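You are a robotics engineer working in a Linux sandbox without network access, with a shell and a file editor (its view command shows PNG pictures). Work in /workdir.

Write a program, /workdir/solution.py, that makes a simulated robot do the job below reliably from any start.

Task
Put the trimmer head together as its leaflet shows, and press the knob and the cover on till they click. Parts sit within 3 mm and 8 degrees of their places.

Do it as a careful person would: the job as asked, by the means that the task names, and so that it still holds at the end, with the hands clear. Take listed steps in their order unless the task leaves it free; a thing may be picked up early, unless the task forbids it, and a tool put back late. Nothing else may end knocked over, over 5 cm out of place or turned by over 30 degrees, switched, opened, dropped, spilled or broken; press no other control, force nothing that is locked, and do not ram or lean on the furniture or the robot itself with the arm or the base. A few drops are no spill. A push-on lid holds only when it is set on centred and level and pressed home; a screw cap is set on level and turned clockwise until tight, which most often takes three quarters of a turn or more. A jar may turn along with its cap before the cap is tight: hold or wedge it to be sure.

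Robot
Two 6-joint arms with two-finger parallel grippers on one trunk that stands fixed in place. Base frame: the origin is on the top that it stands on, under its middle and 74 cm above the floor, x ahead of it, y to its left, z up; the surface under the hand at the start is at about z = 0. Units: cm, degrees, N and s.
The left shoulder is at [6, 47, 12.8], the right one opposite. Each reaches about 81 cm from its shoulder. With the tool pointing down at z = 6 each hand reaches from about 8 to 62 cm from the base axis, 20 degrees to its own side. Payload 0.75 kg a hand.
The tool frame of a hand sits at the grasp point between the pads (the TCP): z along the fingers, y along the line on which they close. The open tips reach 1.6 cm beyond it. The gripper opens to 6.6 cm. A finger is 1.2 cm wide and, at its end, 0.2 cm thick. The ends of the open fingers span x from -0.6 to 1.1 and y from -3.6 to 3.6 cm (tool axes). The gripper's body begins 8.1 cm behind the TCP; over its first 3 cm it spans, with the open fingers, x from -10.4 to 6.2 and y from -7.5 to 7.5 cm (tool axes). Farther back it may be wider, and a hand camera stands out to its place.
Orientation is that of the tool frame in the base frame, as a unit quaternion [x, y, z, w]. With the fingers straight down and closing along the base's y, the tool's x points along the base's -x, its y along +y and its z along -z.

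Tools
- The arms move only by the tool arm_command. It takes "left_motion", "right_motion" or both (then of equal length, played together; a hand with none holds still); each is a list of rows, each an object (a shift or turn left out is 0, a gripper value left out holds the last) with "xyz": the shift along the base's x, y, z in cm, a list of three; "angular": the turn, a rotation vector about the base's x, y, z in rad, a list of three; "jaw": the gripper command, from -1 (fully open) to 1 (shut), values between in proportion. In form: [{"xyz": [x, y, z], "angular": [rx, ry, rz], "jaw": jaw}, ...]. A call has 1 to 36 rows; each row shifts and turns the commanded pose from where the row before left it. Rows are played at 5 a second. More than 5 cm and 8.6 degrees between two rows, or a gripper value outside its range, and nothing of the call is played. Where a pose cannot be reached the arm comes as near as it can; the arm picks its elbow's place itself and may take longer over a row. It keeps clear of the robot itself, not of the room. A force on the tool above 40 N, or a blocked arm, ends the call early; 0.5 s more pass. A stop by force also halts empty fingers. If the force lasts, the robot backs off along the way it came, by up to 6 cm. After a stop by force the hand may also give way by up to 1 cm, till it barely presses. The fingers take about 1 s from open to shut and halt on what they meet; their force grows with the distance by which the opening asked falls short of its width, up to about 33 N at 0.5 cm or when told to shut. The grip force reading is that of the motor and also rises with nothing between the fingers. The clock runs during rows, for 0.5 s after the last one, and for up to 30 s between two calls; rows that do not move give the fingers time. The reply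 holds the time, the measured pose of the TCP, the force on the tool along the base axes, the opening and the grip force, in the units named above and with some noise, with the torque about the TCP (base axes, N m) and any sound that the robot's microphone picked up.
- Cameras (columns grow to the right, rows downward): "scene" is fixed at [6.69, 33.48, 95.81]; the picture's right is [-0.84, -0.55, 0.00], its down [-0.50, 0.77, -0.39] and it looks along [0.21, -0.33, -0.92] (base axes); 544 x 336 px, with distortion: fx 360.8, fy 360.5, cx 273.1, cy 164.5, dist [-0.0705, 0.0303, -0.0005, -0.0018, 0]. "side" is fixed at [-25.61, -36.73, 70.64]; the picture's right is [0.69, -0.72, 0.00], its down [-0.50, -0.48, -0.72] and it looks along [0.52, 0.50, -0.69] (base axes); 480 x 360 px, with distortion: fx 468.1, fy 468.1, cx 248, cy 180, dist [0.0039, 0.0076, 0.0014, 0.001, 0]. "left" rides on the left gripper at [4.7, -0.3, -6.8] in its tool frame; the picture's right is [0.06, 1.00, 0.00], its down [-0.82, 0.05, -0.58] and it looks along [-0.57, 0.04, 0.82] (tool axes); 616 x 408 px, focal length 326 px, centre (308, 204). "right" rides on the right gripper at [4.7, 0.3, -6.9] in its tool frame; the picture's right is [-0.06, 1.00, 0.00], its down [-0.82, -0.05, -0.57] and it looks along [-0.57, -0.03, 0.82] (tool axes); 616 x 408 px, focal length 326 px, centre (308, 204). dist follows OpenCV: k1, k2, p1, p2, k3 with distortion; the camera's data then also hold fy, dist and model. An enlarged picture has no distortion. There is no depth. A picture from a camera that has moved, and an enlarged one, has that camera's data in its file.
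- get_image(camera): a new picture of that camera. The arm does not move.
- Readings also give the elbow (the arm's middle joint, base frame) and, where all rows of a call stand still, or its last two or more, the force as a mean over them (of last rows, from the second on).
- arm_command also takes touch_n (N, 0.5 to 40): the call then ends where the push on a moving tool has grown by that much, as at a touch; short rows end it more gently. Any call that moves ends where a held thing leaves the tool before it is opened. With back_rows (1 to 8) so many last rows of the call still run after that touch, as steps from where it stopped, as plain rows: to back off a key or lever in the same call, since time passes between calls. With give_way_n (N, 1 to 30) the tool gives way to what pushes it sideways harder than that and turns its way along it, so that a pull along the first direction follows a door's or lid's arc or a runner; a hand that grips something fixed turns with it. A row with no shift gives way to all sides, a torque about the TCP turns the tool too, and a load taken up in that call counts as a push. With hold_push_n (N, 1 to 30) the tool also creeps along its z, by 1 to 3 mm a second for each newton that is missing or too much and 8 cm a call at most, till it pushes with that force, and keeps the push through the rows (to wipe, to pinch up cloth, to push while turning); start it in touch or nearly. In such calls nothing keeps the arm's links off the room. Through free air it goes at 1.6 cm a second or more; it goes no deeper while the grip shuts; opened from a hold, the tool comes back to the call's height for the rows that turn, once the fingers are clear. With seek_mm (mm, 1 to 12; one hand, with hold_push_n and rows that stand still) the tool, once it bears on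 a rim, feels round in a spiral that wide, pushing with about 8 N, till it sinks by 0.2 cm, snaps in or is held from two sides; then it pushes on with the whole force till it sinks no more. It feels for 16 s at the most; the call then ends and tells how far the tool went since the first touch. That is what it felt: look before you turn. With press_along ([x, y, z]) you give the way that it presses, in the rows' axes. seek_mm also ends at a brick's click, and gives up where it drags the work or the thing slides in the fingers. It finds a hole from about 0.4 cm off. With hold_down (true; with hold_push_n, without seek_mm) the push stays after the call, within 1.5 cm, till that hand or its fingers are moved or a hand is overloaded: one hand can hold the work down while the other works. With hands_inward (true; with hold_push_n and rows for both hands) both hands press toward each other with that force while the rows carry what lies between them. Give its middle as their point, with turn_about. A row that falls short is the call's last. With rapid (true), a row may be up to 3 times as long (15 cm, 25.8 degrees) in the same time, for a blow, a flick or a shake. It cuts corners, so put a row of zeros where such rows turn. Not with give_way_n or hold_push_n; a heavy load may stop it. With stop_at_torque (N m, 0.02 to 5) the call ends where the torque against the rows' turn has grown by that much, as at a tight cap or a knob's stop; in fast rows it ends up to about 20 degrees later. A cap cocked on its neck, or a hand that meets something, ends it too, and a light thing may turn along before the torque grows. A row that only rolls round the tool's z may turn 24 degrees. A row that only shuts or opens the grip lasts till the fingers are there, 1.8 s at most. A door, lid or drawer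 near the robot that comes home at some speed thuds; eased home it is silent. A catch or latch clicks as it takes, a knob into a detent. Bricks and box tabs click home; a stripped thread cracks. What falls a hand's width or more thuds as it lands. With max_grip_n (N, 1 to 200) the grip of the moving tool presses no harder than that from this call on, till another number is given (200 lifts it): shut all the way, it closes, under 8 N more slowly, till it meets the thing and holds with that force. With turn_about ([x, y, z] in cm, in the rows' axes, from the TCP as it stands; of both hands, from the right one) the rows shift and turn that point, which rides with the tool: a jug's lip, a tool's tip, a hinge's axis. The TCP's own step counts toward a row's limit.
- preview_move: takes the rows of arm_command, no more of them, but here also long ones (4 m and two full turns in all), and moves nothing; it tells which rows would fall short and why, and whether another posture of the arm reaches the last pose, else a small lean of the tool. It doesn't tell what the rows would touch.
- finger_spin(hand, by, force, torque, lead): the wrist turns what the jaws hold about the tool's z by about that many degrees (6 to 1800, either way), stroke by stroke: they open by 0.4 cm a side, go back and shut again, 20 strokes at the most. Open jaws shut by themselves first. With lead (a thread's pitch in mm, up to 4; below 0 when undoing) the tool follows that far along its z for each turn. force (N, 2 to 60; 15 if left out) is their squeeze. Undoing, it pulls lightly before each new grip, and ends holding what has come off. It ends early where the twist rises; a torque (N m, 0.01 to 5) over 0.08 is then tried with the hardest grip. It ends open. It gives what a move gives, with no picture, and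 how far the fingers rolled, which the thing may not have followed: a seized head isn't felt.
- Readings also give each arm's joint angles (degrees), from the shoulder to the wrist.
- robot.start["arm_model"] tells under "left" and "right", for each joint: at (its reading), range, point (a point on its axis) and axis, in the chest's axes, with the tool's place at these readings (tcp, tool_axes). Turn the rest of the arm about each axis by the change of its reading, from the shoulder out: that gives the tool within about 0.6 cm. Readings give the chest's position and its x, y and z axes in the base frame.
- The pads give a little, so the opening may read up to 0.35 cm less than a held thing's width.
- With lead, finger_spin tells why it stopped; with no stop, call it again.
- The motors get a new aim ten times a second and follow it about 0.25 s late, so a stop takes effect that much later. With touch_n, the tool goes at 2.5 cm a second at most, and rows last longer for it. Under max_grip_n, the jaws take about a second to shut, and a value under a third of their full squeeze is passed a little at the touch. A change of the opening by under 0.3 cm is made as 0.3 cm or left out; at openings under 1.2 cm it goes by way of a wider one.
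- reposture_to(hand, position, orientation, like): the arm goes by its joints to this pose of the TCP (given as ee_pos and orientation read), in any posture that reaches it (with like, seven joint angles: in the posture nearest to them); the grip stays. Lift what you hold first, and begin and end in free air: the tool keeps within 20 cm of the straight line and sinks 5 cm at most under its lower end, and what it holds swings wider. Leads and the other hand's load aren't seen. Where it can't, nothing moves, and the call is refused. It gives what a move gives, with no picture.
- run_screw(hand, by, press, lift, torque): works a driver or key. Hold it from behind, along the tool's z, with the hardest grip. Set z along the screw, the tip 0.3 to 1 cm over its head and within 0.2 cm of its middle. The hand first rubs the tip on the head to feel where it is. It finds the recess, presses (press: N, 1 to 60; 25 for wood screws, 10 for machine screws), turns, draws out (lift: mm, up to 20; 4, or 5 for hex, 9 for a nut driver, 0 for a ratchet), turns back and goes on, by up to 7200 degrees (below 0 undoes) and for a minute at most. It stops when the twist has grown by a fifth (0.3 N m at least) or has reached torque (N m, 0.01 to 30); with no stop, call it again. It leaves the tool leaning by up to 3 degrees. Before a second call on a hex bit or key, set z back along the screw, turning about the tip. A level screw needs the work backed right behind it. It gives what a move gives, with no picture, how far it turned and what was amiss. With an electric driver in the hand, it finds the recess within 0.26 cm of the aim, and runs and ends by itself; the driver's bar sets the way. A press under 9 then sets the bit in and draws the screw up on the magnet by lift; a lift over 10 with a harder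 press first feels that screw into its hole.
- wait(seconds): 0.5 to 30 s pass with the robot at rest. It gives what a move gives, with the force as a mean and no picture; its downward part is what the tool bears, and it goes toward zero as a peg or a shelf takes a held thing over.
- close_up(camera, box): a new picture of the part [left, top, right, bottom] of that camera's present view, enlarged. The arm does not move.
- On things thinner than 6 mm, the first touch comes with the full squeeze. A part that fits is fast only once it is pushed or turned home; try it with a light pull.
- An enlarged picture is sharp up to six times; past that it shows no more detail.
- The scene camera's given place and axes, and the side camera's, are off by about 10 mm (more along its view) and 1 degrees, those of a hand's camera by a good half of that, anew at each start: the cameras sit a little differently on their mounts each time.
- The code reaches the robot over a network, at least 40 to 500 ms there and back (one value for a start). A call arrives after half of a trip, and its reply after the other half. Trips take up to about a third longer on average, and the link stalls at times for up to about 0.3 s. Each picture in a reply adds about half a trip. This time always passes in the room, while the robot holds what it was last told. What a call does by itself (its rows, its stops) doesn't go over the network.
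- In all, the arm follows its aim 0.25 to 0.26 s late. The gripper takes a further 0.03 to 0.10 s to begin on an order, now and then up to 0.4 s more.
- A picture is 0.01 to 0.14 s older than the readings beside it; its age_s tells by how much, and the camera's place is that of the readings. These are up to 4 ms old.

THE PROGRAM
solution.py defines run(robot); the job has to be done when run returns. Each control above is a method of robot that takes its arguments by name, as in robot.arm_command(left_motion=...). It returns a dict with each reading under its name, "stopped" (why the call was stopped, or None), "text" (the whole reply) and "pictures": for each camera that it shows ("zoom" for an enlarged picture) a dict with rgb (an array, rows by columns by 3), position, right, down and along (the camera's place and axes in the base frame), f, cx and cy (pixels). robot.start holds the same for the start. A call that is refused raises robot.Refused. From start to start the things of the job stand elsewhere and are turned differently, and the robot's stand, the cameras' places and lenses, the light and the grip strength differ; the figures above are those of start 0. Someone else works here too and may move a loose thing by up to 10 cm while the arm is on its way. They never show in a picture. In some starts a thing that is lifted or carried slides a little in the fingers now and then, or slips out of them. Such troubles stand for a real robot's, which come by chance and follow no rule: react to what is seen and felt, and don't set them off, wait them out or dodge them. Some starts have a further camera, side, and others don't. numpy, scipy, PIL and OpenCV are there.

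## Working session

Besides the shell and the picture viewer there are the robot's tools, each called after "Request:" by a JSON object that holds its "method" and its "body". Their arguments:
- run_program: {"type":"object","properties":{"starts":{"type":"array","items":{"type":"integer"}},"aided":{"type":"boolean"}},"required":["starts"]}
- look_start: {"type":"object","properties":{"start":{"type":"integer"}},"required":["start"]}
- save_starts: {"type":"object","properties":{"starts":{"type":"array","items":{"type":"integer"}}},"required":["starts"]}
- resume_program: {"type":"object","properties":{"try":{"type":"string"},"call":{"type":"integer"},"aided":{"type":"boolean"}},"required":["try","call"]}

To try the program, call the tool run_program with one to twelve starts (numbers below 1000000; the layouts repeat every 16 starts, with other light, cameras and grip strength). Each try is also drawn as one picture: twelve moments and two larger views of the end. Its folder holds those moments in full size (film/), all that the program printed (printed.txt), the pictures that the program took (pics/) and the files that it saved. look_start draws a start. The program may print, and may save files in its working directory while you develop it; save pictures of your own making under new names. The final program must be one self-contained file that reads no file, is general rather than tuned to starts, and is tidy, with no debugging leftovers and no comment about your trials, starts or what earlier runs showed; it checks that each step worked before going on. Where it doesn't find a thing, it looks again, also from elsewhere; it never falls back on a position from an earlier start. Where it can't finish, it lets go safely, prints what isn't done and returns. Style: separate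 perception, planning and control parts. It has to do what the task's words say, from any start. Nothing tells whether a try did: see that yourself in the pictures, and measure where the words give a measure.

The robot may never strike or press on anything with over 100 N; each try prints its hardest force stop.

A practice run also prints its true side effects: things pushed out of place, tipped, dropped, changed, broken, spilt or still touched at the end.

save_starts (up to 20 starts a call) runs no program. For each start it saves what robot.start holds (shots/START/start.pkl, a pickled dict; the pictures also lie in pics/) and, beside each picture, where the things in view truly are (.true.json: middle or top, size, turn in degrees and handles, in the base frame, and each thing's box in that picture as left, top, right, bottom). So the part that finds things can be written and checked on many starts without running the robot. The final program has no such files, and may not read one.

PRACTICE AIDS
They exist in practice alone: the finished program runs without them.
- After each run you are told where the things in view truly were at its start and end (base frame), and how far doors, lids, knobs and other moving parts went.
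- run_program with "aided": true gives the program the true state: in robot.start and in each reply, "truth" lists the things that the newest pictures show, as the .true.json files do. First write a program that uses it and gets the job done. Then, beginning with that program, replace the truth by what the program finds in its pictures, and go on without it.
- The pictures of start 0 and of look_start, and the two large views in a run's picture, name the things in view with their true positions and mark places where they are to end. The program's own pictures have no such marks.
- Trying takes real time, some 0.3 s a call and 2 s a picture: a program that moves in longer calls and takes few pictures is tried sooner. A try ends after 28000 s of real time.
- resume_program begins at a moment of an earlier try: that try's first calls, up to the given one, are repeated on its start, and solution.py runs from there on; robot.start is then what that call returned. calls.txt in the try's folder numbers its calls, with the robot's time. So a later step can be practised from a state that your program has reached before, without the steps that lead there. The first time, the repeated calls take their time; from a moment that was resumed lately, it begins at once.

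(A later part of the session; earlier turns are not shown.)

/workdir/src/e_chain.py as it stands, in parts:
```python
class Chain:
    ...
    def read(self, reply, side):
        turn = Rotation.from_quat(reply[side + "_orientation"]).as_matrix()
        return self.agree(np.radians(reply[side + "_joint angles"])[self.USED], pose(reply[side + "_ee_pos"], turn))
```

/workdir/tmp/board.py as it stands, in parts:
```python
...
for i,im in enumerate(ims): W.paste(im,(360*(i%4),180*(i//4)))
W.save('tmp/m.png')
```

Request:
{"method": "run_program", "body": {"starts": [224,225,226,227,228,229,230,231,232,233,234,235], "aided": false}}

```text
start 224: the program ran to its end; ended at 803 s after 420 calls; force stops 0; side effects: none; picture: runs/043_start224/film.png
truly, at the start (base frame, cm): trimmer head housing middle [32.8, -1.7, 1.9], turned -78.0 degrees; line eyelet middle [39.1, 20.3, 0.9], turned 9.0 degrees; line eyelet middle [16.6, 15.1, 0.9], turned -136.0 degrees; drive hub middle [23.3, 3.3, 1.1], turned 161.0 degrees; bump spring middle [29.5, 9.1, 1.3], turned 8.0 degrees; wound spool middle [21.3, 29.7, 2.2], turned -94.0 degrees; bump knob middle [43.9, -10.6, 1.4], turned -23.0 degrees; spool cover middle [15.0, -13.4, 1.3], turned -38.0 degrees; trimmer head leaflet middle [61.4, -5.8, 13.3], turned -98.0 degrees
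truly, at the end (base frame, cm): trimmer head housing middle [32.3, -1.7, 1.9], turned -78.0 degrees; line eyelet middle [31.3, 3.0, 2.9], turned 102.0 degrees; line eyelet middle [33.3, -6.4, 2.9], turned -78.0 degrees; drive hub middle [32.2, -1.7, 1.5], turned 162.0 degrees; bump spring middle [32.2, -1.7, 3.1], turned -4.0 degrees; wound spool middle [32.2, -1.7, 3.1], turned -112.0 degrees; bump knob middle [32.2, -1.7, 5.0], turned -11.0 degrees; spool cover middle [32.3, -1.7, 4.3], turned -77.0 degrees
The trimmer head is together.

start 225: the program ran to its end; ended at 793 s after 465 calls; force stops 0; side effects: none; picture: runs/043_start225/film.png
truly, at the start (base frame, cm): trimmer head housing middle [42.6, -3.3, 1.9], turned -144.0 degrees; line eyelet middle [47.8, 16.3, 0.9], turned 1.0 degrees; line eyelet middle [44.0, 12.2, 0.9], turned 146.0 degrees; drive hub middle [26.5, 26.7, 1.1], turned -114.0 degrees; bump spring middle [26.5, 12.5, 1.3], turned -118.0 degrees; wound spool middle [14.9, 8.1, 2.2], turned -93.0 degrees; bump knob middle [18.8, -10.4, 1.4], turned 20.0 degrees; spool cover middle [43.9, -19.7, 1.3], turned -31.0 degrees; trimmer head leaflet middle [64.9, 3.4, 13.3], turned -86.0 degrees
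truly, at the end (base frame, cm): trimmer head housing middle [42.1, -3.0, 1.9], turned -142.0 degrees; line eyelet middle [38.2, -6.0, 2.9], turned -142.0 degrees; line eyelet middle [45.9, 0.0, 2.9], turned -142.0 degrees; drive hub middle [42.1, -3.0, 1.5], turned 158.0 degrees; bump spring middle [42.1, -3.0, 3.1], turned -142.0 degrees; wound spool middle [42.0, -2.9, 3.1], turned -40.0 degrees; bump knob middle [42.0, -2.9, 5.0], turned -2.0 degrees; spool cover middle [42.1, -3.0, 4.3], turned 38.0 degrees
Taking a step up again: the hub is not where it was
The trimmer head is together.

start 226: the program ran to its end; ended at 748 s after 413 calls; force stops 0; side effects: none; picture: runs/043_start226/film.png
truly, at the start (base frame, cm): trimmer head housing middle [27.5, 14.1, 1.9], turned 107.0 degrees; line eyelet middle [37.1, 15.0, 0.9], turned 150.0 degrees; line eyelet middle [17.0, 12.4, 0.9], turned 18.0 degrees; drive hub middle [9.1, 10.2, 1.1], turned 144.0 degrees; bump spring middle [39.3, 19.0, 1.3], turned 98.0 degrees; wound spool middle [24.4, 32.1, 2.2], turned -166.0 degrees; bump knob middle [11.5, -4.1, 1.4], turned 6.0 degrees; spool cover middle [36.9, -4.5, 1.3], turned 116.0 degrees; trimmer head leaflet middle [59.4, 15.7, 13.3], turned -96.0 degrees
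truly, at the end (base frame, cm): trimmer head housing middle [27.4, 14.4, 1.9], turned 107.0 degrees; line eyelet middle [28.8, 9.8, 2.9], turned 107.0 degrees; wound spool middle [27.4, 14.4, 3.1], turned 177.0 degrees; bump knob middle [27.4, 14.4, 5.0], turned 56.0 degrees; spool cover middle [27.4, 14.4, 4.3], turned 107.0 degrees
Taking a step up again: the cover slipped out of the fingers
The trimmer head is together.

start 227: the program ran to its end; ended at 691 s after 394 calls; force stops 0; side effects: none; picture: runs/043_start227/film.png
truly, at the start (base frame, cm): trimmer head housing middle [40.8, -4.6, 1.9], turned 178.0 degrees; line eyelet middle [22.6, -9.1, 0.9], turned 179.0 degrees; line eyelet middle [35.5, 4.9, 0.9], turned -107.0 degrees; drive hub middle [42.9, 27.3, 1.1], turned 147.0 degrees; bump spring middle [49.2, 6.8, 1.3], turned 96.0 degrees; wound spool middle [27.1, 17.8, 2.2], turned 86.0 degrees; bump knob middle [41.6, -42.2, 1.4], turned 139.0 degrees; spool cover middle [37.7, -19.3, 1.3], turned -138.0 degrees; trimmer head leaflet middle [62.8, -5.2, 13.3], turned -93.0 degrees
truly, at the end (base frame, cm): trimmer head housing middle [40.9, -4.5, 1.9], turned 174.0 degrees; line eyelet middle [45.7, -5.0, 2.9], turned -5.0 degrees; line eyelet middle [36.1, -4.0, 2.9], turned 174.0 degrees; wound spool middle [40.9, -4.5, 3.1], turned 95.0 degrees; bump knob middle [40.9, -4.5, 5.0], turned -166.0 degrees; spool cover middle [40.9, -4.5, 4.3], turned 174.0 degrees
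Taking a step up again: the eyelet is not where it was
The trimmer head is together.

start 228: the program ran to its end; ended at 724 s after 416 calls; force stops 0; side effects: none; picture: runs/043_start228/film.png
truly, at the start (base frame, cm): trimmer head housing middle [28.9, -2.7, 1.9], turned 167.0 degrees; line eyelet middle [38.9, 3.0, 0.9], turned 13.0 degrees; line eyelet middle [16.6, 0.7, 0.9], turned 161.0 degrees; drive hub middle [38.4, -2.6, 1.1], turned 50.0 degrees; bump spring middle [31.7, 19.2, 1.3], turned 47.0 degrees; wound spool middle [21.9, 33.1, 2.2], turned -98.0 degrees; bump knob middle [18.4, -18.6, 1.4], turned -133.0 degrees; spool cover middle [53.3, -20.0, 1.3], turned 67.0 degrees; trimmer head leaflet middle [65.7, 12.3, 13.3], turned -79.0 degrees
truly, at the end (base frame, cm): trimmer head housing middle [29.0, -2.4, 1.9], turned 164.0 degrees; line eyelet middle [24.4, -1.0, 2.9], turned -15.0 degrees; line eyelet middle [33.7, -3.7, 2.9], turned 164.0 degrees; drive hub middle [29.0, -2.3, 1.5], turned 44.0 degrees; bump spring middle [29.0, -2.3, 3.1], turned 23.0 degrees; wound spool middle [29.0, -2.4, 3.1], turned -114.0 degrees; bump knob middle [29.0, -2.4, 5.0], turned -148.0 degrees; spool cover middle [29.0, -2.4, 4.3], turned 164.0 degrees
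The trimmer head is together.

start 229: the program ran to its end; ended at 808 s after 466 calls; force stops 0; side effects: none; picture: runs/043_start229/film.png
truly, at the start (base frame, cm): trimmer head housing middle [24.9, -1.3, 1.9], turned -89.0 degrees; line eyelet middle [7.3, 33.9, 0.9], turned -162.0 degrees; line eyelet middle [20.6, 29.6, 0.9], turned 68.0 degrees; drive hub middle [14.8, 12.7, 1.1], turned -58.0 degrees; bump spring middle [22.6, 10.1, 1.3], turned -134.0 degrees; wound spool middle [31.2, 19.5, 2.2], turned -58.0 degrees; bump knob middle [8.6, -3.6, 1.4], turned -91.0 degrees; spool cover middle [28.1, -16.3, 1.3], turned 67.0 degrees; trimmer head leaflet middle [52.6, 9.1, 13.3], turned -95.0 degrees
truly, at the end (base frame, cm): trimmer head housing middle [24.8, -1.5, 1.9], turned -89.0 degrees; line eyelet middle [24.7, 3.3, 2.9], turned -89.0 degrees; line eyelet middle [24.9, -6.4, 2.9], turned 91.0 degrees; wound spool middle [24.8, -1.6, 3.1], turned -91.0 degrees; bump knob middle [24.8, -1.6, 5.0], turned -29.0 degrees; spool cover middle [24.8, -1.5, 4.3], turned 92.0 degrees
The trimmer head is together.

start 230: the program ran to its end; ended at 1002 s after 483 calls; force stops 0; side effects: none; picture: runs/043_start230/film.png
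truly, at the start (base frame, cm): trimmer head housing middle [32.0, 12.8, 1.9], turned 171.0 degrees; line eyelet middle [23.3, -0.7, 0.9], turned 109.0 degrees; line eyelet middle [15.4, 10.4, 0.9], turned -45.0 degrees; drive hub middle [10.6, -1.7, 1.1], turned 42.0 degrees; bump spring middle [10.0, 6.4, 1.3], turned 0.0 degrees; wound spool middle [23.3, 27.8, 2.2], turned 116.0 degrees; bump knob middle [30.0, 1.2, 1.4], turned -69.0 degrees; spool cover middle [27.0, -24.5, 1.6], turned -111.0 degrees; trimmer head leaflet middle [54.8, -5.5, 13.3], turned -94.0 degrees
truly, at the end (base frame, cm): trimmer head housing middle [31.8, 13.0, 1.9], turned 171.0 degrees; line eyelet middle [27.0, 13.8, 2.9], turned 171.0 degrees; line eyelet middle [36.6, 12.3, 2.9], turned -9.0 degrees; wound spool middle [31.8, 13.1, 3.1], turned 107.0 degrees; bump knob middle [31.8, 13.1, 5.0], turned -65.0 degrees; spool cover middle [31.8, 13.0, 4.3], turned -9.0 degrees
Taking a step up again: the eyelet is not where it was
The trimmer head is together.

start 231: the program ran to its end; ended at 782 s after 433 calls; force stops 0; side effects: none; picture: runs/043_start231/film.png
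truly, at the start (base frame, cm): trimmer head housing middle [36.6, 23.9, 1.9], turned -48.0 degrees; line eyelet middle [16.7, 9.5, 0.9], turned 106.0 degrees; line eyelet middle [22.5, 22.8, 0.9], turned 59.0 degrees; drive hub middle [44.1, 5.7, 1.1], turned -92.0 degrees; bump spring middle [33.9, 11.1, 1.3], turned 137.0 degrees; wound spool middle [22.0, 39.9, 2.2], turned -73.0 degrees; bump knob middle [32.4, 2.3, 1.4], turned 74.0 degrees; spool cover middle [28.9, -22.4, 1.4], turned -78.0 degrees; trimmer head leaflet middle [59.2, -7.7, 13.3], turned -83.0 degrees
truly, at the end (base frame, cm): trimmer head housing middle [36.9, 23.8, 1.9], turned -48.0 degrees; line eyelet middle [33.7, 27.4, 2.9], turned 133.0 degrees; line eyelet middle [40.3, 20.2, 2.9], turned -48.0 degrees; wound spool middle [37.0, 23.8, 3.1], turned -124.0 degrees; bump knob middle [37.0, 23.8, 5.0], turned 87.0 degrees; spool cover middle [36.9, 23.8, 4.3], turned -48.0 degrees
The trimmer head is together.

start 232: the program ran to its end; ended at 684 s after 387 calls; force stops 0; side effects: none; picture: runs/043_start232/film.png
truly, at the start (base frame, cm): trimmer head housing middle [32.0, 1.1, 1.9], turned 97.0 degrees; line eyelet middle [33.3, 29.2, 0.9], turned -65.0 degrees; line eyelet middle [24.3, 12.2, 0.9], turned -119.0 degrees; drive hub middle [21.5, -1.9, 1.1], turned -45.0 degrees; bump spring middle [21.5, 4.9, 1.3], turned -169.0 degrees; wound spool middle [42.1, 17.5, 2.2], turned 107.0 degrees; bump knob middle [27.1, -15.0, 1.4], turned -81.0 degrees; spool cover middle [39.9, -14.0, 1.3], turned 111.0 degrees; trimmer head leaflet middle [61.6, -4.5, 13.3], turned -85.0 degrees
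truly, at the end (base frame, cm): trimmer head housing middle [31.9, 1.0, 1.9], turned 96.0 degrees; line eyelet middle [31.5, 5.8, 2.9], turned -84.0 degrees; line eyelet middle [32.5, -3.8, 2.9], turned -84.0 degrees; drive hub middle [31.9, 1.0, 1.5], turned -24.0 degrees; bump spring middle [31.9, 1.1, 3.1], turned -177.0 degrees; wound spool middle [31.9, 1.0, 3.1], turned 98.0 degrees; bump knob middle [31.9, 1.0, 5.0], turned -90.0 degrees; spool cover middle [31.9, 1.0, 4.3], turned 96.0 degrees
The trimmer head is together.

start 233: the program ran to its end; ended at 1063 s after 561 calls; force stops 0; side effects: none; picture: runs/043_start233/film.png
truly, at the start (base frame, cm): trimmer head housing middle [17.0, -6.2, 1.9], turned 37.0 degrees; line eyelet middle [24.6, 22.7, 0.9], turned 103.0 degrees; line eyelet middle [12.5, -17.2, 0.9], turned 162.0 degrees; drive hub middle [22.9, 4.6, 1.1], turned -99.0 degrees; bump spring middle [27.6, -21.3, 1.3], turned -51.0 degrees; wound spool middle [8.4, 17.8, 2.2], turned 153.0 degrees; bump knob middle [20.1, -18.1, 1.4], turned -174.0 degrees; spool cover middle [3.2, -29.9, 1.3], turned -131.0 degrees; trimmer head leaflet middle [48.8, 1.1, 13.3], turned -89.0 degrees
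truly, at the end (base frame, cm): trimmer head housing middle [17.3, -6.5, 1.9], turned 37.0 degrees; line eyelet middle [13.4, -9.4, 2.9], turned -143.0 degrees; line eyelet middle [21.2, -3.6, 2.9], turned 37.0 degrees; wound spool middle [17.4, -6.5, 3.1], turned 176.0 degrees; bump knob middle [17.4, -6.5, 5.0], turned -165.0 degrees; spool cover middle [17.3, -6.5, 4.3], turned -143.0 degrees
The trimmer head is together.

start 234: the program ran to its end; ended at 638 s after 395 calls; force stops 0; side effects: none; picture: runs/043_start234/film.png
truly, at the start (base frame, cm): trimmer head housing middle [28.8, 11.1, 1.9], turned -78.0 degrees; line eyelet middle [19.6, 10.0, 0.9], turned 81.0 degrees; line eyelet middle [39.2, 27.7, 0.9], turned 120.0 degrees; drive hub middle [28.5, 20.6, 1.1], turned -24.0 degrees; bump spring middle [15.5, 0.9, 1.3], turned 40.0 degrees; wound spool middle [19.9, 36.8, 2.2], turned 112.0 degrees; bump knob middle [39.1, -9.1, 1.4], turned 68.0 degrees; spool cover middle [25.1, -24.4, 1.5], turned -37.0 degrees; trimmer head leaflet middle [58.7, 10.3, 13.3], turned -96.0 degrees
truly, at the end (base frame, cm): trimmer head housing middle [28.6, 11.1, 1.9], turned -78.0 degrees; line eyelet middle [27.6, 15.9, 2.9], turned 102.0 degrees; line eyelet middle [29.6, 6.4, 2.9], turned 102.0 degrees; drive hub middle [28.7, 11.1, 1.5], turned -78.0 degrees; bump spring middle [28.6, 11.2, 3.1], turned -25.0 degrees; wound spool middle [28.7, 11.1, 3.1], turned 108.0 degrees; bump knob middle [28.7, 11.1, 5.0], turned 95.0 degrees; spool cover middle [28.6, 11.1, 4.3], turned -78.0 degrees
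Taking a step up again: the hub is not where it was
The trimmer head is together.

start 235: the program ran to its end; ended at 789 s after 487 calls; force stops 0; side effects: none; picture: runs/043_start235/film.png
truly, at the start (base frame, cm): trimmer head housing middle [25.8, 6.9, 1.9], turned -32.0 degrees; line eyelet middle [11.1, 29.5, 0.9], turned -71.0 degrees; line eyelet middle [36.3, 27.4, 0.9], turned -91.0 degrees; drive hub middle [22.3, 31.0, 1.1], turned 158.0 degrees; bump spring middle [45.6, 0.4, 1.3], turned -55.0 degrees; wound spool middle [41.9, 43.9, 2.2], turned 6.0 degrees; bump knob middle [21.4, -10.1, 1.4], turned 153.0 degrees; spool cover middle [43.7, -18.0, 1.3], turned 83.0 degrees; trimmer head leaflet middle [67.4, 7.6, 13.3], turned -84.0 degrees
truly, at the end (base frame, cm): trimmer head housing middle [26.1, 6.8, 1.9], turned -35.0 degrees; line eyelet middle [30.0, 4.0, 2.9], turned -35.0 degrees; line eyelet middle [22.1, 9.6, 2.9], turned 145.0 degrees; drive hub middle [26.1, 6.8, 1.5], turned 145.0 degrees; bump spring middle [26.1, 6.8, 3.1], turned -34.0 degrees; wound spool middle [26.1, 6.8, 3.1], turned -50.0 degrees; bump knob middle [26.1, 6.8, 5.0], turned 161.0 degrees; spool cover middle [26.1, 6.8, 4.3], turned 146.0 degrees
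The trimmer head is together.
```

View /workdir/runs/043_start226/film.png

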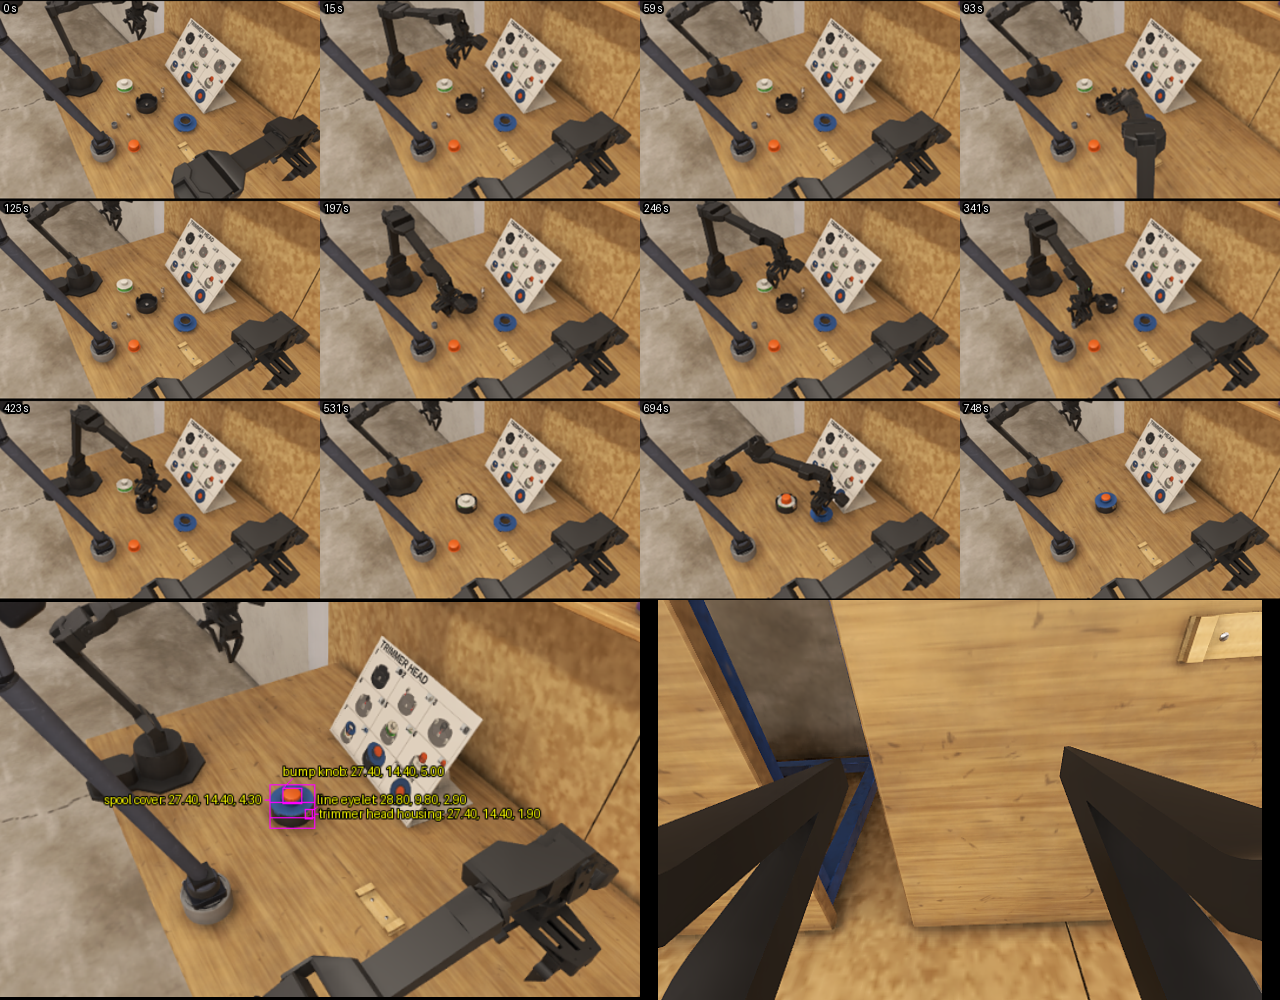

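```bash
cd /workdir; ls runs/043_start226 runs/043_start226/film; ls runs/043_start226/pics | wc -l; ls runs/043_start226/pics | tail -8; tail -30 runs/043_start226/calls.txt | cut -c1-220
```

```text
runs/043_start226:
calls.txt
film
film.png
pics
printed.txt
solution.py

runs/043_start226/film:
00_0s.png
01_15s.png
02_59s.png
03_93s.png
04_125s.png
05_197s.png
06_246s.png
07_341s.png
08_423s.png
09_531s.png
10_694s.png
11_748s.png
362
434_left.json
434_left.png
438_left.json
438_left.png
439_zoom.json
439_zoom.png
448_left.json
448_left.png
384 688.1 s arm_command
385 688.3 s get_image
386 691.2 s arm_command
387 691.5 s get_image
388 693.6 s arm_command
389 697.2 s arm_command
390 697.4 s get_image
391 702.0 s arm_command
392 704.2 s arm_command
393 705.6 s arm_command
394 705.8 s get_image
395 708.6 s close_up
396 710.9 s arm_command
397 713.0 s arm_command
398 715.0 s arm_command
399 717.2 s arm_command
400 719.3 s arm_command
401 721.5 s arm_command
402 723.7 s arm_command
403 725.9 s arm_command
404 726.2 s get_image
405 731.1 s arm_command
406 732.7 s arm_command
407 734.2 s arm_command
408 735.8 s arm_command
409 737.4 s arm_command
410 739.0 s arm_command
411 741.1 s arm_command
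412 743.0 s arm_command
413 747.9 s arm_command
```

Request:
{"method": "run_program", "body": {"starts": [236,237,238,239,240,241,242,243,244,245,246,247], "aided": false}}

```text
start 236: the program ran to its end; ended at 840 s after 422 calls; force stops 0; side effects: none; picture: runs/044_start236/film.png
truly, at the start (base frame, cm): trimmer head housing middle [34.1, 4.0, 1.9], turned -91.0 degrees; line eyelet middle [28.0, -10.7, 0.9], turned 64.0 degrees; line eyelet middle [18.0, 14.3, 0.9], turned -79.0 degrees; drive hub middle [14.3, 19.4, 1.1], turned 172.0 degrees; bump spring middle [32.1, -6.5, 1.3], turned -105.0 degrees; wound spool middle [24.2, 29.4, 2.2], turned 172.0 degrees; bump knob middle [11.5, -12.2, 1.4], turned 117.0 degrees; spool cover middle [50.2, -23.8, 1.3], turned -173.0 degrees; trimmer head leaflet middle [61.3, 8.5, 13.3], turned -72.0 degrees
truly, at the end (base frame, cm): trimmer head housing middle [34.0, 4.3, 1.9], turned -92.0 degrees; line eyelet middle [33.8, -0.5, 2.9], turned 87.0 degrees; line eyelet middle [34.2, 9.2, 2.9], turned -92.0 degrees; drive hub middle [34.1, 4.3, 1.5], turned 148.0 degrees; bump spring middle [34.1, 4.2, 3.1], turned -101.0 degrees; wound spool middle [34.0, 4.3, 3.1], turned 148.0 degrees; bump knob middle [34.0, 4.3, 5.0], turned 55.0 degrees; spool cover middle [34.0, 4.3, 4.3], turned -92.0 degrees
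Taking a step up again: the eyelet is not where it was
The trimmer head is together.

start 237: the program ran to its end; ended at 759 s after 393 calls; force stops 0; side effects: none; picture: runs/044_start237/film.png
truly, at the start (base frame, cm): trimmer head housing middle [37.6, 20.0, 1.9], turned -102.0 degrees; line eyelet middle [33.4, 10.8, 0.9], turned 20.0 degrees; line eyelet middle [36.1, 31.2, 0.9], turned -166.0 degrees; drive hub middle [15.4, 6.7, 1.1], turned -111.0 degrees; bump spring middle [38.8, 4.3, 1.3], turned -152.0 degrees; wound spool middle [23.9, 34.2, 2.2], turned -144.0 degrees; bump knob middle [25.4, 23.5, 1.4], turned 90.0 degrees; spool cover middle [35.7, -7.6, 1.4], turned 91.0 degrees; trimmer head leaflet middle [63.0, 24.4, 13.3], turned -74.0 degrees
truly, at the end (base frame, cm): trimmer head housing middle [37.0, 20.1, 1.9], turned -99.0 degrees; line eyelet middle [36.2, 15.3, 2.9], turned 81.0 degrees; line eyelet middle [37.8, 24.8, 2.9], turned -100.0 degrees; drive hub middle [37.0, 20.0, 1.5], turned -99.0 degrees; bump spring middle [36.9, 20.0, 3.1], turned -139.0 degrees; wound spool middle [37.0, 20.0, 3.1], turned -155.0 degrees; bump knob middle [37.0, 20.0, 5.0], turned 94.0 degrees; spool cover middle [37.0, 20.1, 4.3], turned 80.0 degrees
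The trimmer head is together.

start 238: the program ran to its end; ended at 717 s after 433 calls; force stops 0; side effects: none; picture: runs/044_start238/film.png
truly, at the start (base frame, cm): trimmer head housing middle [32.8, -1.2, 1.9], turned 166.0 degrees; line eyelet middle [17.3, -8.9, 0.9], turned 27.0 degrees; line eyelet middle [40.7, 38.5, 0.9], turned -2.0 degrees; drive hub middle [17.9, 7.7, 1.1], turned -75.0 degrees; bump spring middle [30.8, 36.2, 1.3], turned -19.0 degrees; wound spool middle [37.1, 26.1, 2.2], turned 147.0 degrees; bump knob middle [29.4, 11.0, 1.4], turned 12.0 degrees; spool cover middle [26.9, -25.0, 1.5], turned -10.0 degrees; trimmer head leaflet middle [60.0, 6.0, 13.3], turned -79.0 degrees
truly, at the end (base frame, cm): trimmer head housing middle [32.9, -1.6, 1.9], turned 168.0 degrees; line eyelet middle [37.6, -2.6, 2.9], turned -12.0 degrees; line eyelet middle [28.1, -0.5, 2.9], turned -12.0 degrees; drive hub middle [32.9, -1.6, 1.5], turned -12.0 degrees; bump spring middle [32.9, -1.7, 3.1], turned -49.0 degrees; wound spool middle [32.9, -1.7, 3.1], turned 135.0 degrees; bump knob middle [32.9, -1.7, 5.0], turned 15.0 degrees; spool cover middle [32.9, -1.6, 4.3], turned -12.0 degrees
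The trimmer head is together.

start 239: the program ran to its end; ended at 932 s after 571 calls; force stops 0; side effects: none; picture: runs/044_start239/film.png
truly, at the start (base frame, cm): trimmer head housing middle [16.7, -9.3, 1.9], turned 174.0 degrees; line eyelet middle [34.2, -4.2, 0.9], turned 166.0 degrees; line eyelet middle [31.2, -10.5, 0.9], turned -176.0 degrees; drive hub middle [11.3, 21.3, 1.1], turned 9.0 degrees; bump spring middle [24.3, 24.9, 1.3], turned -109.0 degrees; wound spool middle [24.3, 14.0, 2.2], turned 24.0 degrees; bump knob middle [5.1, 11.6, 1.4], turned 139.0 degrees; spool cover middle [6.1, -28.8, 1.3], turned -95.0 degrees; trimmer head leaflet middle [53.1, 9.3, 13.3], turned -76.0 degrees
truly, at the end (base frame, cm): trimmer head housing middle [29.5, -14.9, 1.9], turned 177.0 degrees; line eyelet middle [24.7, -14.6, 2.9], turned 177.0 degrees; line eyelet middle [34.3, -15.0, 2.9], turned 177.0 degrees; wound spool middle [29.4, -14.9, 3.1], turned -10.0 degrees; bump knob middle [29.4, -14.9, 5.0], turned 120.0 degrees; spool cover middle [29.5, -14.9, 4.3], turned -3.0 degrees
The trimmer head is together.

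start 240: the program ran to its end; ended at 713 s after 425 calls; force stops 0; side effects: none; picture: runs/044_start240/film.png
truly, at the start (base frame, cm): trimmer head housing middle [32.8, -1.7, 1.9], turned -78.0 degrees; line eyelet middle [39.1, 20.3, 0.9], turned 9.0 degrees; line eyelet middle [16.6, 15.1, 0.9], turned -136.0 degrees; drive hub middle [23.3, 3.3, 1.1], turned 161.0 degrees; bump spring middle [29.5, 9.1, 1.3], turned 8.0 degrees; wound spool middle [21.3, 29.7, 2.2], turned -94.0 degrees; bump knob middle [43.9, -10.6, 1.4], turned -23.0 degrees; spool cover middle [15.0, -13.4, 1.3], turned -38.0 degrees; trimmer head leaflet middle [61.4, -5.8, 13.3], turned -98.0 degrees
truly, at the end (base frame, cm): trimmer head housing middle [32.8, -2.1, 1.9], turned -79.0 degrees; line eyelet middle [31.9, 2.7, 2.9], turned 102.0 degrees; line eyelet middle [33.8, -6.8, 2.9], turned 101.0 degrees; drive hub middle [32.8, -2.1, 1.5], turned 161.0 degrees; bump spring middle [32.7, -2.1, 3.1], turned 6.0 degrees; wound spool middle [32.8, -2.1, 3.1], turned -112.0 degrees; bump knob middle [32.8, -2.1, 5.0], turned -11.0 degrees; spool cover middle [32.8, -2.1, 4.3], turned -78.0 degrees
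The trimmer head is together.

start 241: the program ran to its end; ended at 727 s after 406 calls; force stops 0; side effects: none; picture: runs/044_start241/film.png
truly, at the start (base frame, cm): trimmer head housing middle [42.6, -3.3, 1.9], turned -144.0 degrees; line eyelet middle [47.8, 16.3, 0.9], turned 1.0 degrees; line eyelet middle [44.0, 12.2, 0.9], turned 146.0 degrees; drive hub middle [26.5, 26.7, 1.1], turned -114.0 degrees; bump spring middle [26.5, 12.5, 1.3], turned -118.0 degrees; wound spool middle [14.9, 8.1, 2.2], turned -93.0 degrees; bump knob middle [18.8, -10.4, 1.4], turned 20.0 degrees; spool cover middle [43.9, -19.7, 1.3], turned -31.0 degrees; trimmer head leaflet middle [64.9, 3.4, 13.3], turned -86.0 degrees
truly, at the end (base frame, cm): trimmer head housing middle [41.9, -3.4, 1.9], turned -136.0 degrees; line eyelet middle [38.4, -6.8, 2.9], turned -135.0 degrees; line eyelet middle [45.4, -0.1, 2.9], turned -136.0 degrees; drive hub middle [41.9, -3.4, 1.5], turned 164.0 degrees; bump spring middle [41.9, -3.5, 3.1], turned -123.0 degrees; wound spool middle [41.9, -3.5, 3.1], turned -49.0 degrees; bump knob middle [41.9, -3.5, 5.0], turned -10.0 degrees; spool cover middle [41.9, -3.4, 4.3], turned 44.0 degrees
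The trimmer head is together.

start 242: the program ran to its end; ended at 748 s after 433 calls; force stops 0; side effects: none; picture: runs/044_start242/film.png
truly, at the start (base frame, cm): trimmer head housing middle [27.5, 14.1, 1.9], turned 107.0 degrees; line eyelet middle [37.1, 15.0, 0.9], turned 150.0 degrees; line eyelet middle [17.0, 12.4, 0.9], turned 18.0 degrees; drive hub middle [9.1, 10.2, 1.1], turned 144.0 degrees; bump spring middle [39.4, 19.0, 1.3], turned 98.0 degrees; wound spool middle [24.4, 32.1, 2.2], turned -166.0 degrees; bump knob middle [11.5, -4.1, 1.4], turned 6.0 degrees; spool cover middle [36.9, -4.5, 1.3], turned 116.0 degrees; trimmer head leaflet middle [59.5, 15.7, 13.3], turned -96.0 degrees
truly, at the end (base frame, cm): trimmer head housing middle [26.6, 22.9, 1.9], turned 106.0 degrees; line eyelet middle [25.3, 27.6, 2.9], turned -74.0 degrees; line eyelet middle [27.9, 18.3, 2.9], turned 106.0 degrees; wound spool middle [26.5, 22.9, 3.1], turned -166.0 degrees; bump knob middle [26.5, 22.9, 5.0], turned 21.0 degrees; spool cover middle [26.6, 22.9, 4.3], turned 106.0 degrees
Taking a step up again: the housing is not where it was
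The trimmer head is together.

start 243: the program ran to its end; ended at 867 s after 439 calls; force stops 0; side effects: none; picture: runs/044_start243/film.png
truly, at the start (base frame, cm): trimmer head housing middle [40.8, -4.6, 1.9], turned 178.0 degrees; line eyelet middle [22.6, -9.1, 0.9], turned 179.0 degrees; line eyelet middle [35.5, 4.9, 0.9], turned -107.0 degrees; drive hub middle [42.9, 27.3, 1.1], turned 147.0 degrees; bump spring middle [49.2, 6.8, 1.3], turned 96.0 degrees; wound spool middle [27.1, 17.8, 2.2], turned 86.0 degrees; bump knob middle [41.6, -42.2, 1.4], turned 139.0 degrees; spool cover middle [37.7, -19.3, 1.3], turned -138.0 degrees; trimmer head leaflet middle [62.8, -5.2, 13.3], turned -93.0 degrees
truly, at the end (base frame, cm): trimmer head housing middle [40.1, -4.5, 1.9], turned 169.0 degrees; line eyelet middle [44.8, -5.4, 2.9], turned 169.0 degrees; line eyelet middle [35.3, -3.5, 2.9], turned 169.0 degrees; drive hub middle [40.1, -4.5, 1.5], turned 108.0 degrees; wound spool middle [40.1, -4.5, 3.1], turned 89.0 degrees; bump knob middle [40.1, -4.5, 5.0], turned -172.0 degrees; spool cover middle [40.1, -4.5, 4.3], turned 169.0 degrees
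Taking a step up again: the eyelet is not where it was
The trimmer head is together.

start 244: the program ran to its end; ended at 653 s after 380 calls; force stops 0; side effects: none; picture: runs/044_start244/film.png
truly, at the start (base frame, cm): trimmer head housing middle [28.9, -2.7, 1.9], turned 167.0 degrees; line eyelet middle [38.9, 3.0, 0.9], turned 13.0 degrees; line eyelet middle [16.6, 0.7, 0.9], turned 161.0 degrees; drive hub middle [38.4, -2.6, 1.1], turned 50.0 degrees; bump spring middle [31.7, 19.2, 1.3], turned 47.0 degrees; wound spool middle [21.9, 33.1, 2.2], turned -98.0 degrees; bump knob middle [18.4, -18.6, 1.4], turned -133.0 degrees; spool cover middle [53.3, -20.0, 1.3], turned 67.0 degrees; trimmer head leaflet middle [65.7, 12.3, 13.3], turned -79.0 degrees
truly, at the end (base frame, cm): trimmer head housing middle [28.8, -1.9, 1.9], turned 162.0 degrees; line eyelet middle [24.2, -0.5, 2.9], turned -18.0 degrees; line eyelet middle [33.4, -3.4, 2.9], turned 162.0 degrees; drive hub middle [28.8, -1.9, 1.5], turned 43.0 degrees; bump spring middle [28.8, -1.9, 3.1], turned 33.0 degrees; wound spool middle [28.8, -1.8, 3.1], turned -115.0 degrees; bump knob middle [28.8, -1.8, 5.0], turned -136.0 degrees; spool cover middle [28.8, -1.9, 4.3], turned 163.0 degrees
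The trimmer head is together.

start 245: the program ran to its end; ended at 1001 s after 508 calls; force stops 0; side effects: none; picture: runs/044_start245/film.png
truly, at the start (base frame, cm): trimmer head housing middle [24.9, -1.3, 1.9], turned -89.0 degrees; line eyelet middle [7.3, 33.9, 0.9], turned -162.0 degrees; line eyelet middle [20.6, 29.6, 0.9], turned 68.0 degrees; drive hub middle [14.8, 12.7, 1.1], turned -58.0 degrees; bump spring middle [22.6, 10.1, 1.3], turned -134.0 degrees; wound spool middle [31.2, 19.5, 2.2], turned -58.0 degrees; bump knob middle [8.6, -3.6, 1.4], turned -91.0 degrees; spool cover middle [28.1, -16.3, 1.3], turned 67.0 degrees; trimmer head leaflet middle [52.6, 9.1, 13.3], turned -95.0 degrees
truly, at the end (base frame, cm): trimmer head housing middle [24.7, -0.9, 1.9], turned -87.0 degrees; line eyelet middle [25.0, -5.7, 2.9], turned -88.0 degrees; line eyelet middle [24.5, 4.0, 2.9], turned 93.0 degrees; wound spool middle [24.6, -0.9, 3.1], turned -92.0 degrees; bump knob middle [24.6, -0.9, 5.0], turned -42.0 degrees; spool cover middle [24.7, -0.9, 4.3], turned 93.0 degrees
Taking a step up again: the eyelet is not where it was
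The trimmer head is together.

start 246: the program ran to its end; ended at 837 s after 474 calls; force stops 0; side effects: none; picture: runs/044_start246/film.png
truly, at the start (base frame, cm): trimmer head housing middle [32.0, 12.8, 1.9], turned 171.0 degrees; line eyelet middle [23.3, -0.7, 0.9], turned 109.0 degrees; line eyelet middle [15.4, 10.4, 0.9], turned -45.0 degrees; drive hub middle [10.6, -1.7, 1.1], turned 42.0 degrees; bump spring middle [10.0, 6.4, 1.3], turned 0.0 degrees; wound spool middle [23.3, 27.8, 2.2], turned 116.0 degrees; bump knob middle [30.0, 1.2, 1.4], turned -69.0 degrees; spool cover middle [27.0, -24.5, 1.6], turned -111.0 degrees; trimmer head leaflet middle [54.8, -5.5, 13.3], turned -94.0 degrees
truly, at the end (base frame, cm): trimmer head housing middle [31.9, 13.3, 1.9], turned 168.0 degrees; line eyelet middle [27.1, 14.3, 2.9], turned 169.0 degrees; line eyelet middle [36.6, 12.3, 2.9], turned -12.0 degrees; wound spool middle [31.9, 13.4, 3.1], turned 102.0 degrees; bump knob middle [31.9, 13.4, 5.0], turned -71.0 degrees; spool cover middle [31.9, 13.3, 4.3], turned -12.0 degrees
The trimmer head is together.

start 247: the program ran to its end; ended at 861 s after 403 calls; force stops 0; side effects: none; picture: runs/044_start247/film.png
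truly, at the start (base frame, cm): trimmer head housing middle [36.6, 23.9, 1.9], turned -48.0 degrees; line eyelet middle [16.7, 9.5, 0.9], turned 106.0 degrees; line eyelet middle [22.5, 22.8, 0.9], turned 59.0 degrees; drive hub middle [44.1, 5.7, 1.1], turned -92.0 degrees; bump spring middle [33.9, 11.1, 1.3], turned 137.0 degrees; wound spool middle [22.0, 39.9, 2.2], turned -73.0 degrees; bump knob middle [32.4, 2.3, 1.4], turned 74.0 degrees; spool cover middle [28.9, -22.4, 1.4], turned -78.0 degrees; trimmer head leaflet middle [59.2, -7.7, 13.3], turned -83.0 degrees
truly, at the end (base frame, cm): trimmer head housing middle [36.4, 24.0, 1.9], turned -49.0 degrees; line eyelet middle [33.2, 27.7, 2.9], turned 130.0 degrees; line eyelet middle [39.6, 20.3, 2.9], turned -49.0 degrees; wound spool middle [36.4, 23.9, 3.1], turned -108.0 degrees; bump knob middle [36.4, 23.9, 5.0], turned 100.0 degrees; spool cover middle [36.4, 24.0, 4.3], turned -50.0 degrees
The trimmer head is together.
```

```bash
cd /workdir; cat > tmp/inner.py <<'E'
import glob, json, sys, cv2, numpy as np, os
tiles=[]
for run in sys.argv[1:]:
    files=sorted(glob.glob(f'runs/{run}/pics/*_zoom.png'), key=lambda f:int(os.path.basename(f).split('_')[0]))
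    last=None
    def dark(im):
        h,w=im.shape[:2]; c=im[h//4:3*h//4, w//3:2*w//3].astype(float)
        return (c.max(2)<90).mean()
    def white(im):
        h,w=im.shape[:2]; c=im[h//4:3*h//4, w//3:2*w//3].astype(float)
        return ((c.min(2)>120)&(c[...,0]>0.72*c[...,2])).mean()
    ims=[cv2.imread(f) for f in files]
    w=[white(i) for i in ims]; d=[dark(i) for i in ims]
    n=len(ims)
    k=next(i for i in range(n//2,n) if w[i]>0.45)
    j=[i for i in range(k) if d[i]>0.5][-1]
    t=cv2.resize(ims[j],(462,306)); t=np.uint8(255*(t/255.)**0.65)
    cv2.putText(t,run+' '+os.path.basename(files[j]),(4,16),0,0.5,(0,255,255),1); tiles.append(t)
while len(tiles)%3: tiles.append(tiles[0]*0)
cv2.imwrite('tmp/m.png',np.vstack([np.hstack(tiles[i:i+3]) for i in range(0,len(tiles),3)]))
E
python3 tmp/inner.py 043_start226 043_start227 043_start229 043_start230 043_start231 043_start233 044_start239 044_start242 044_start243 044_start245 044_start246 044_start247
```

```text
(no output)
```

View /workdir/tmp/m.png

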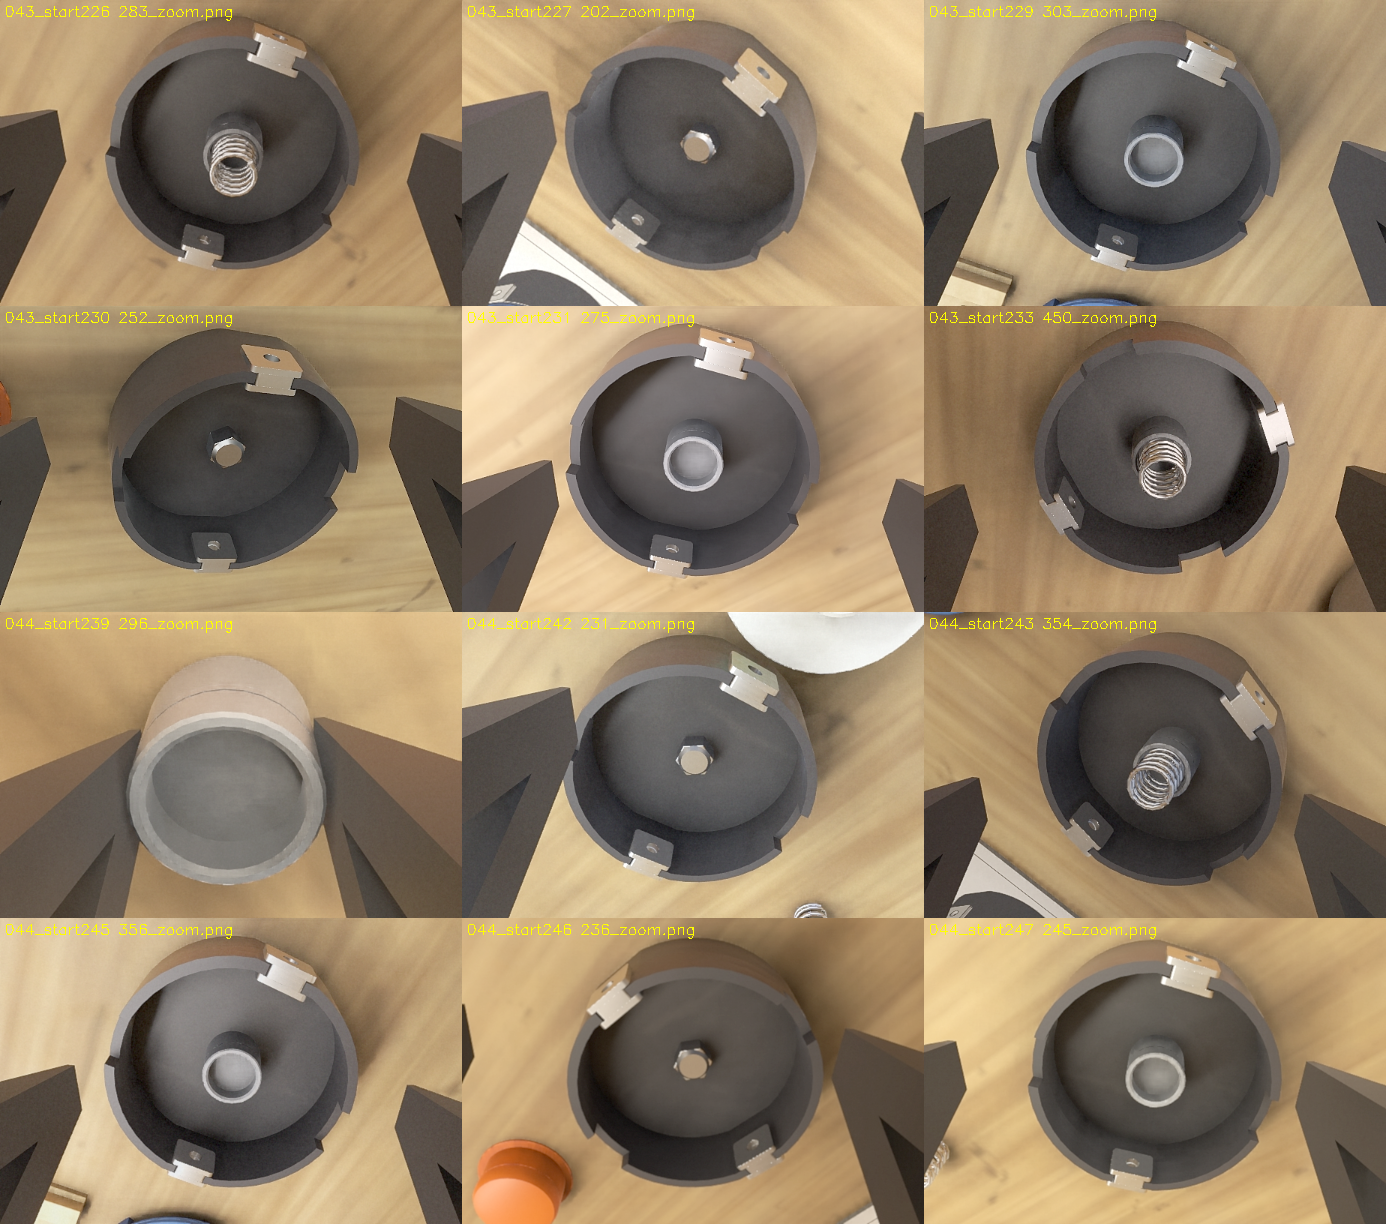

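```bash
cd /workdir; python3 - <<'E'
s=open('tmp/inner.py').read()
s=s.replace("""    k=next(i for i in range(n//2,n) if w[i]>0.45)
    j=[i for i in range(k) if d[i]>0.5][-1]
""","""    def plain(im):
        h,w=im.shape[:2]; c=im[h//4:3*h//4, w//3:2*w//3].astype(float)
        return (c[...,0]>1.6*c[...,2]+8).mean()<0.01 and (c[...,2]>2.2*c[...,1]).mean()<0.01
    j=[i for i in range(n) if d[i]>0.5 and w[i]<0.15 and plain(ims[i])][-1]
""")
open('tmp/inner.py','w').write(s)
E
python3 tmp/inner.py 043_start226 043_start227 043_start229 043_start230 043_start231 043_start233 044_start239 044_start242 044_start243 044_start245 044_start246 044_start247
```

```text
(no output)
```

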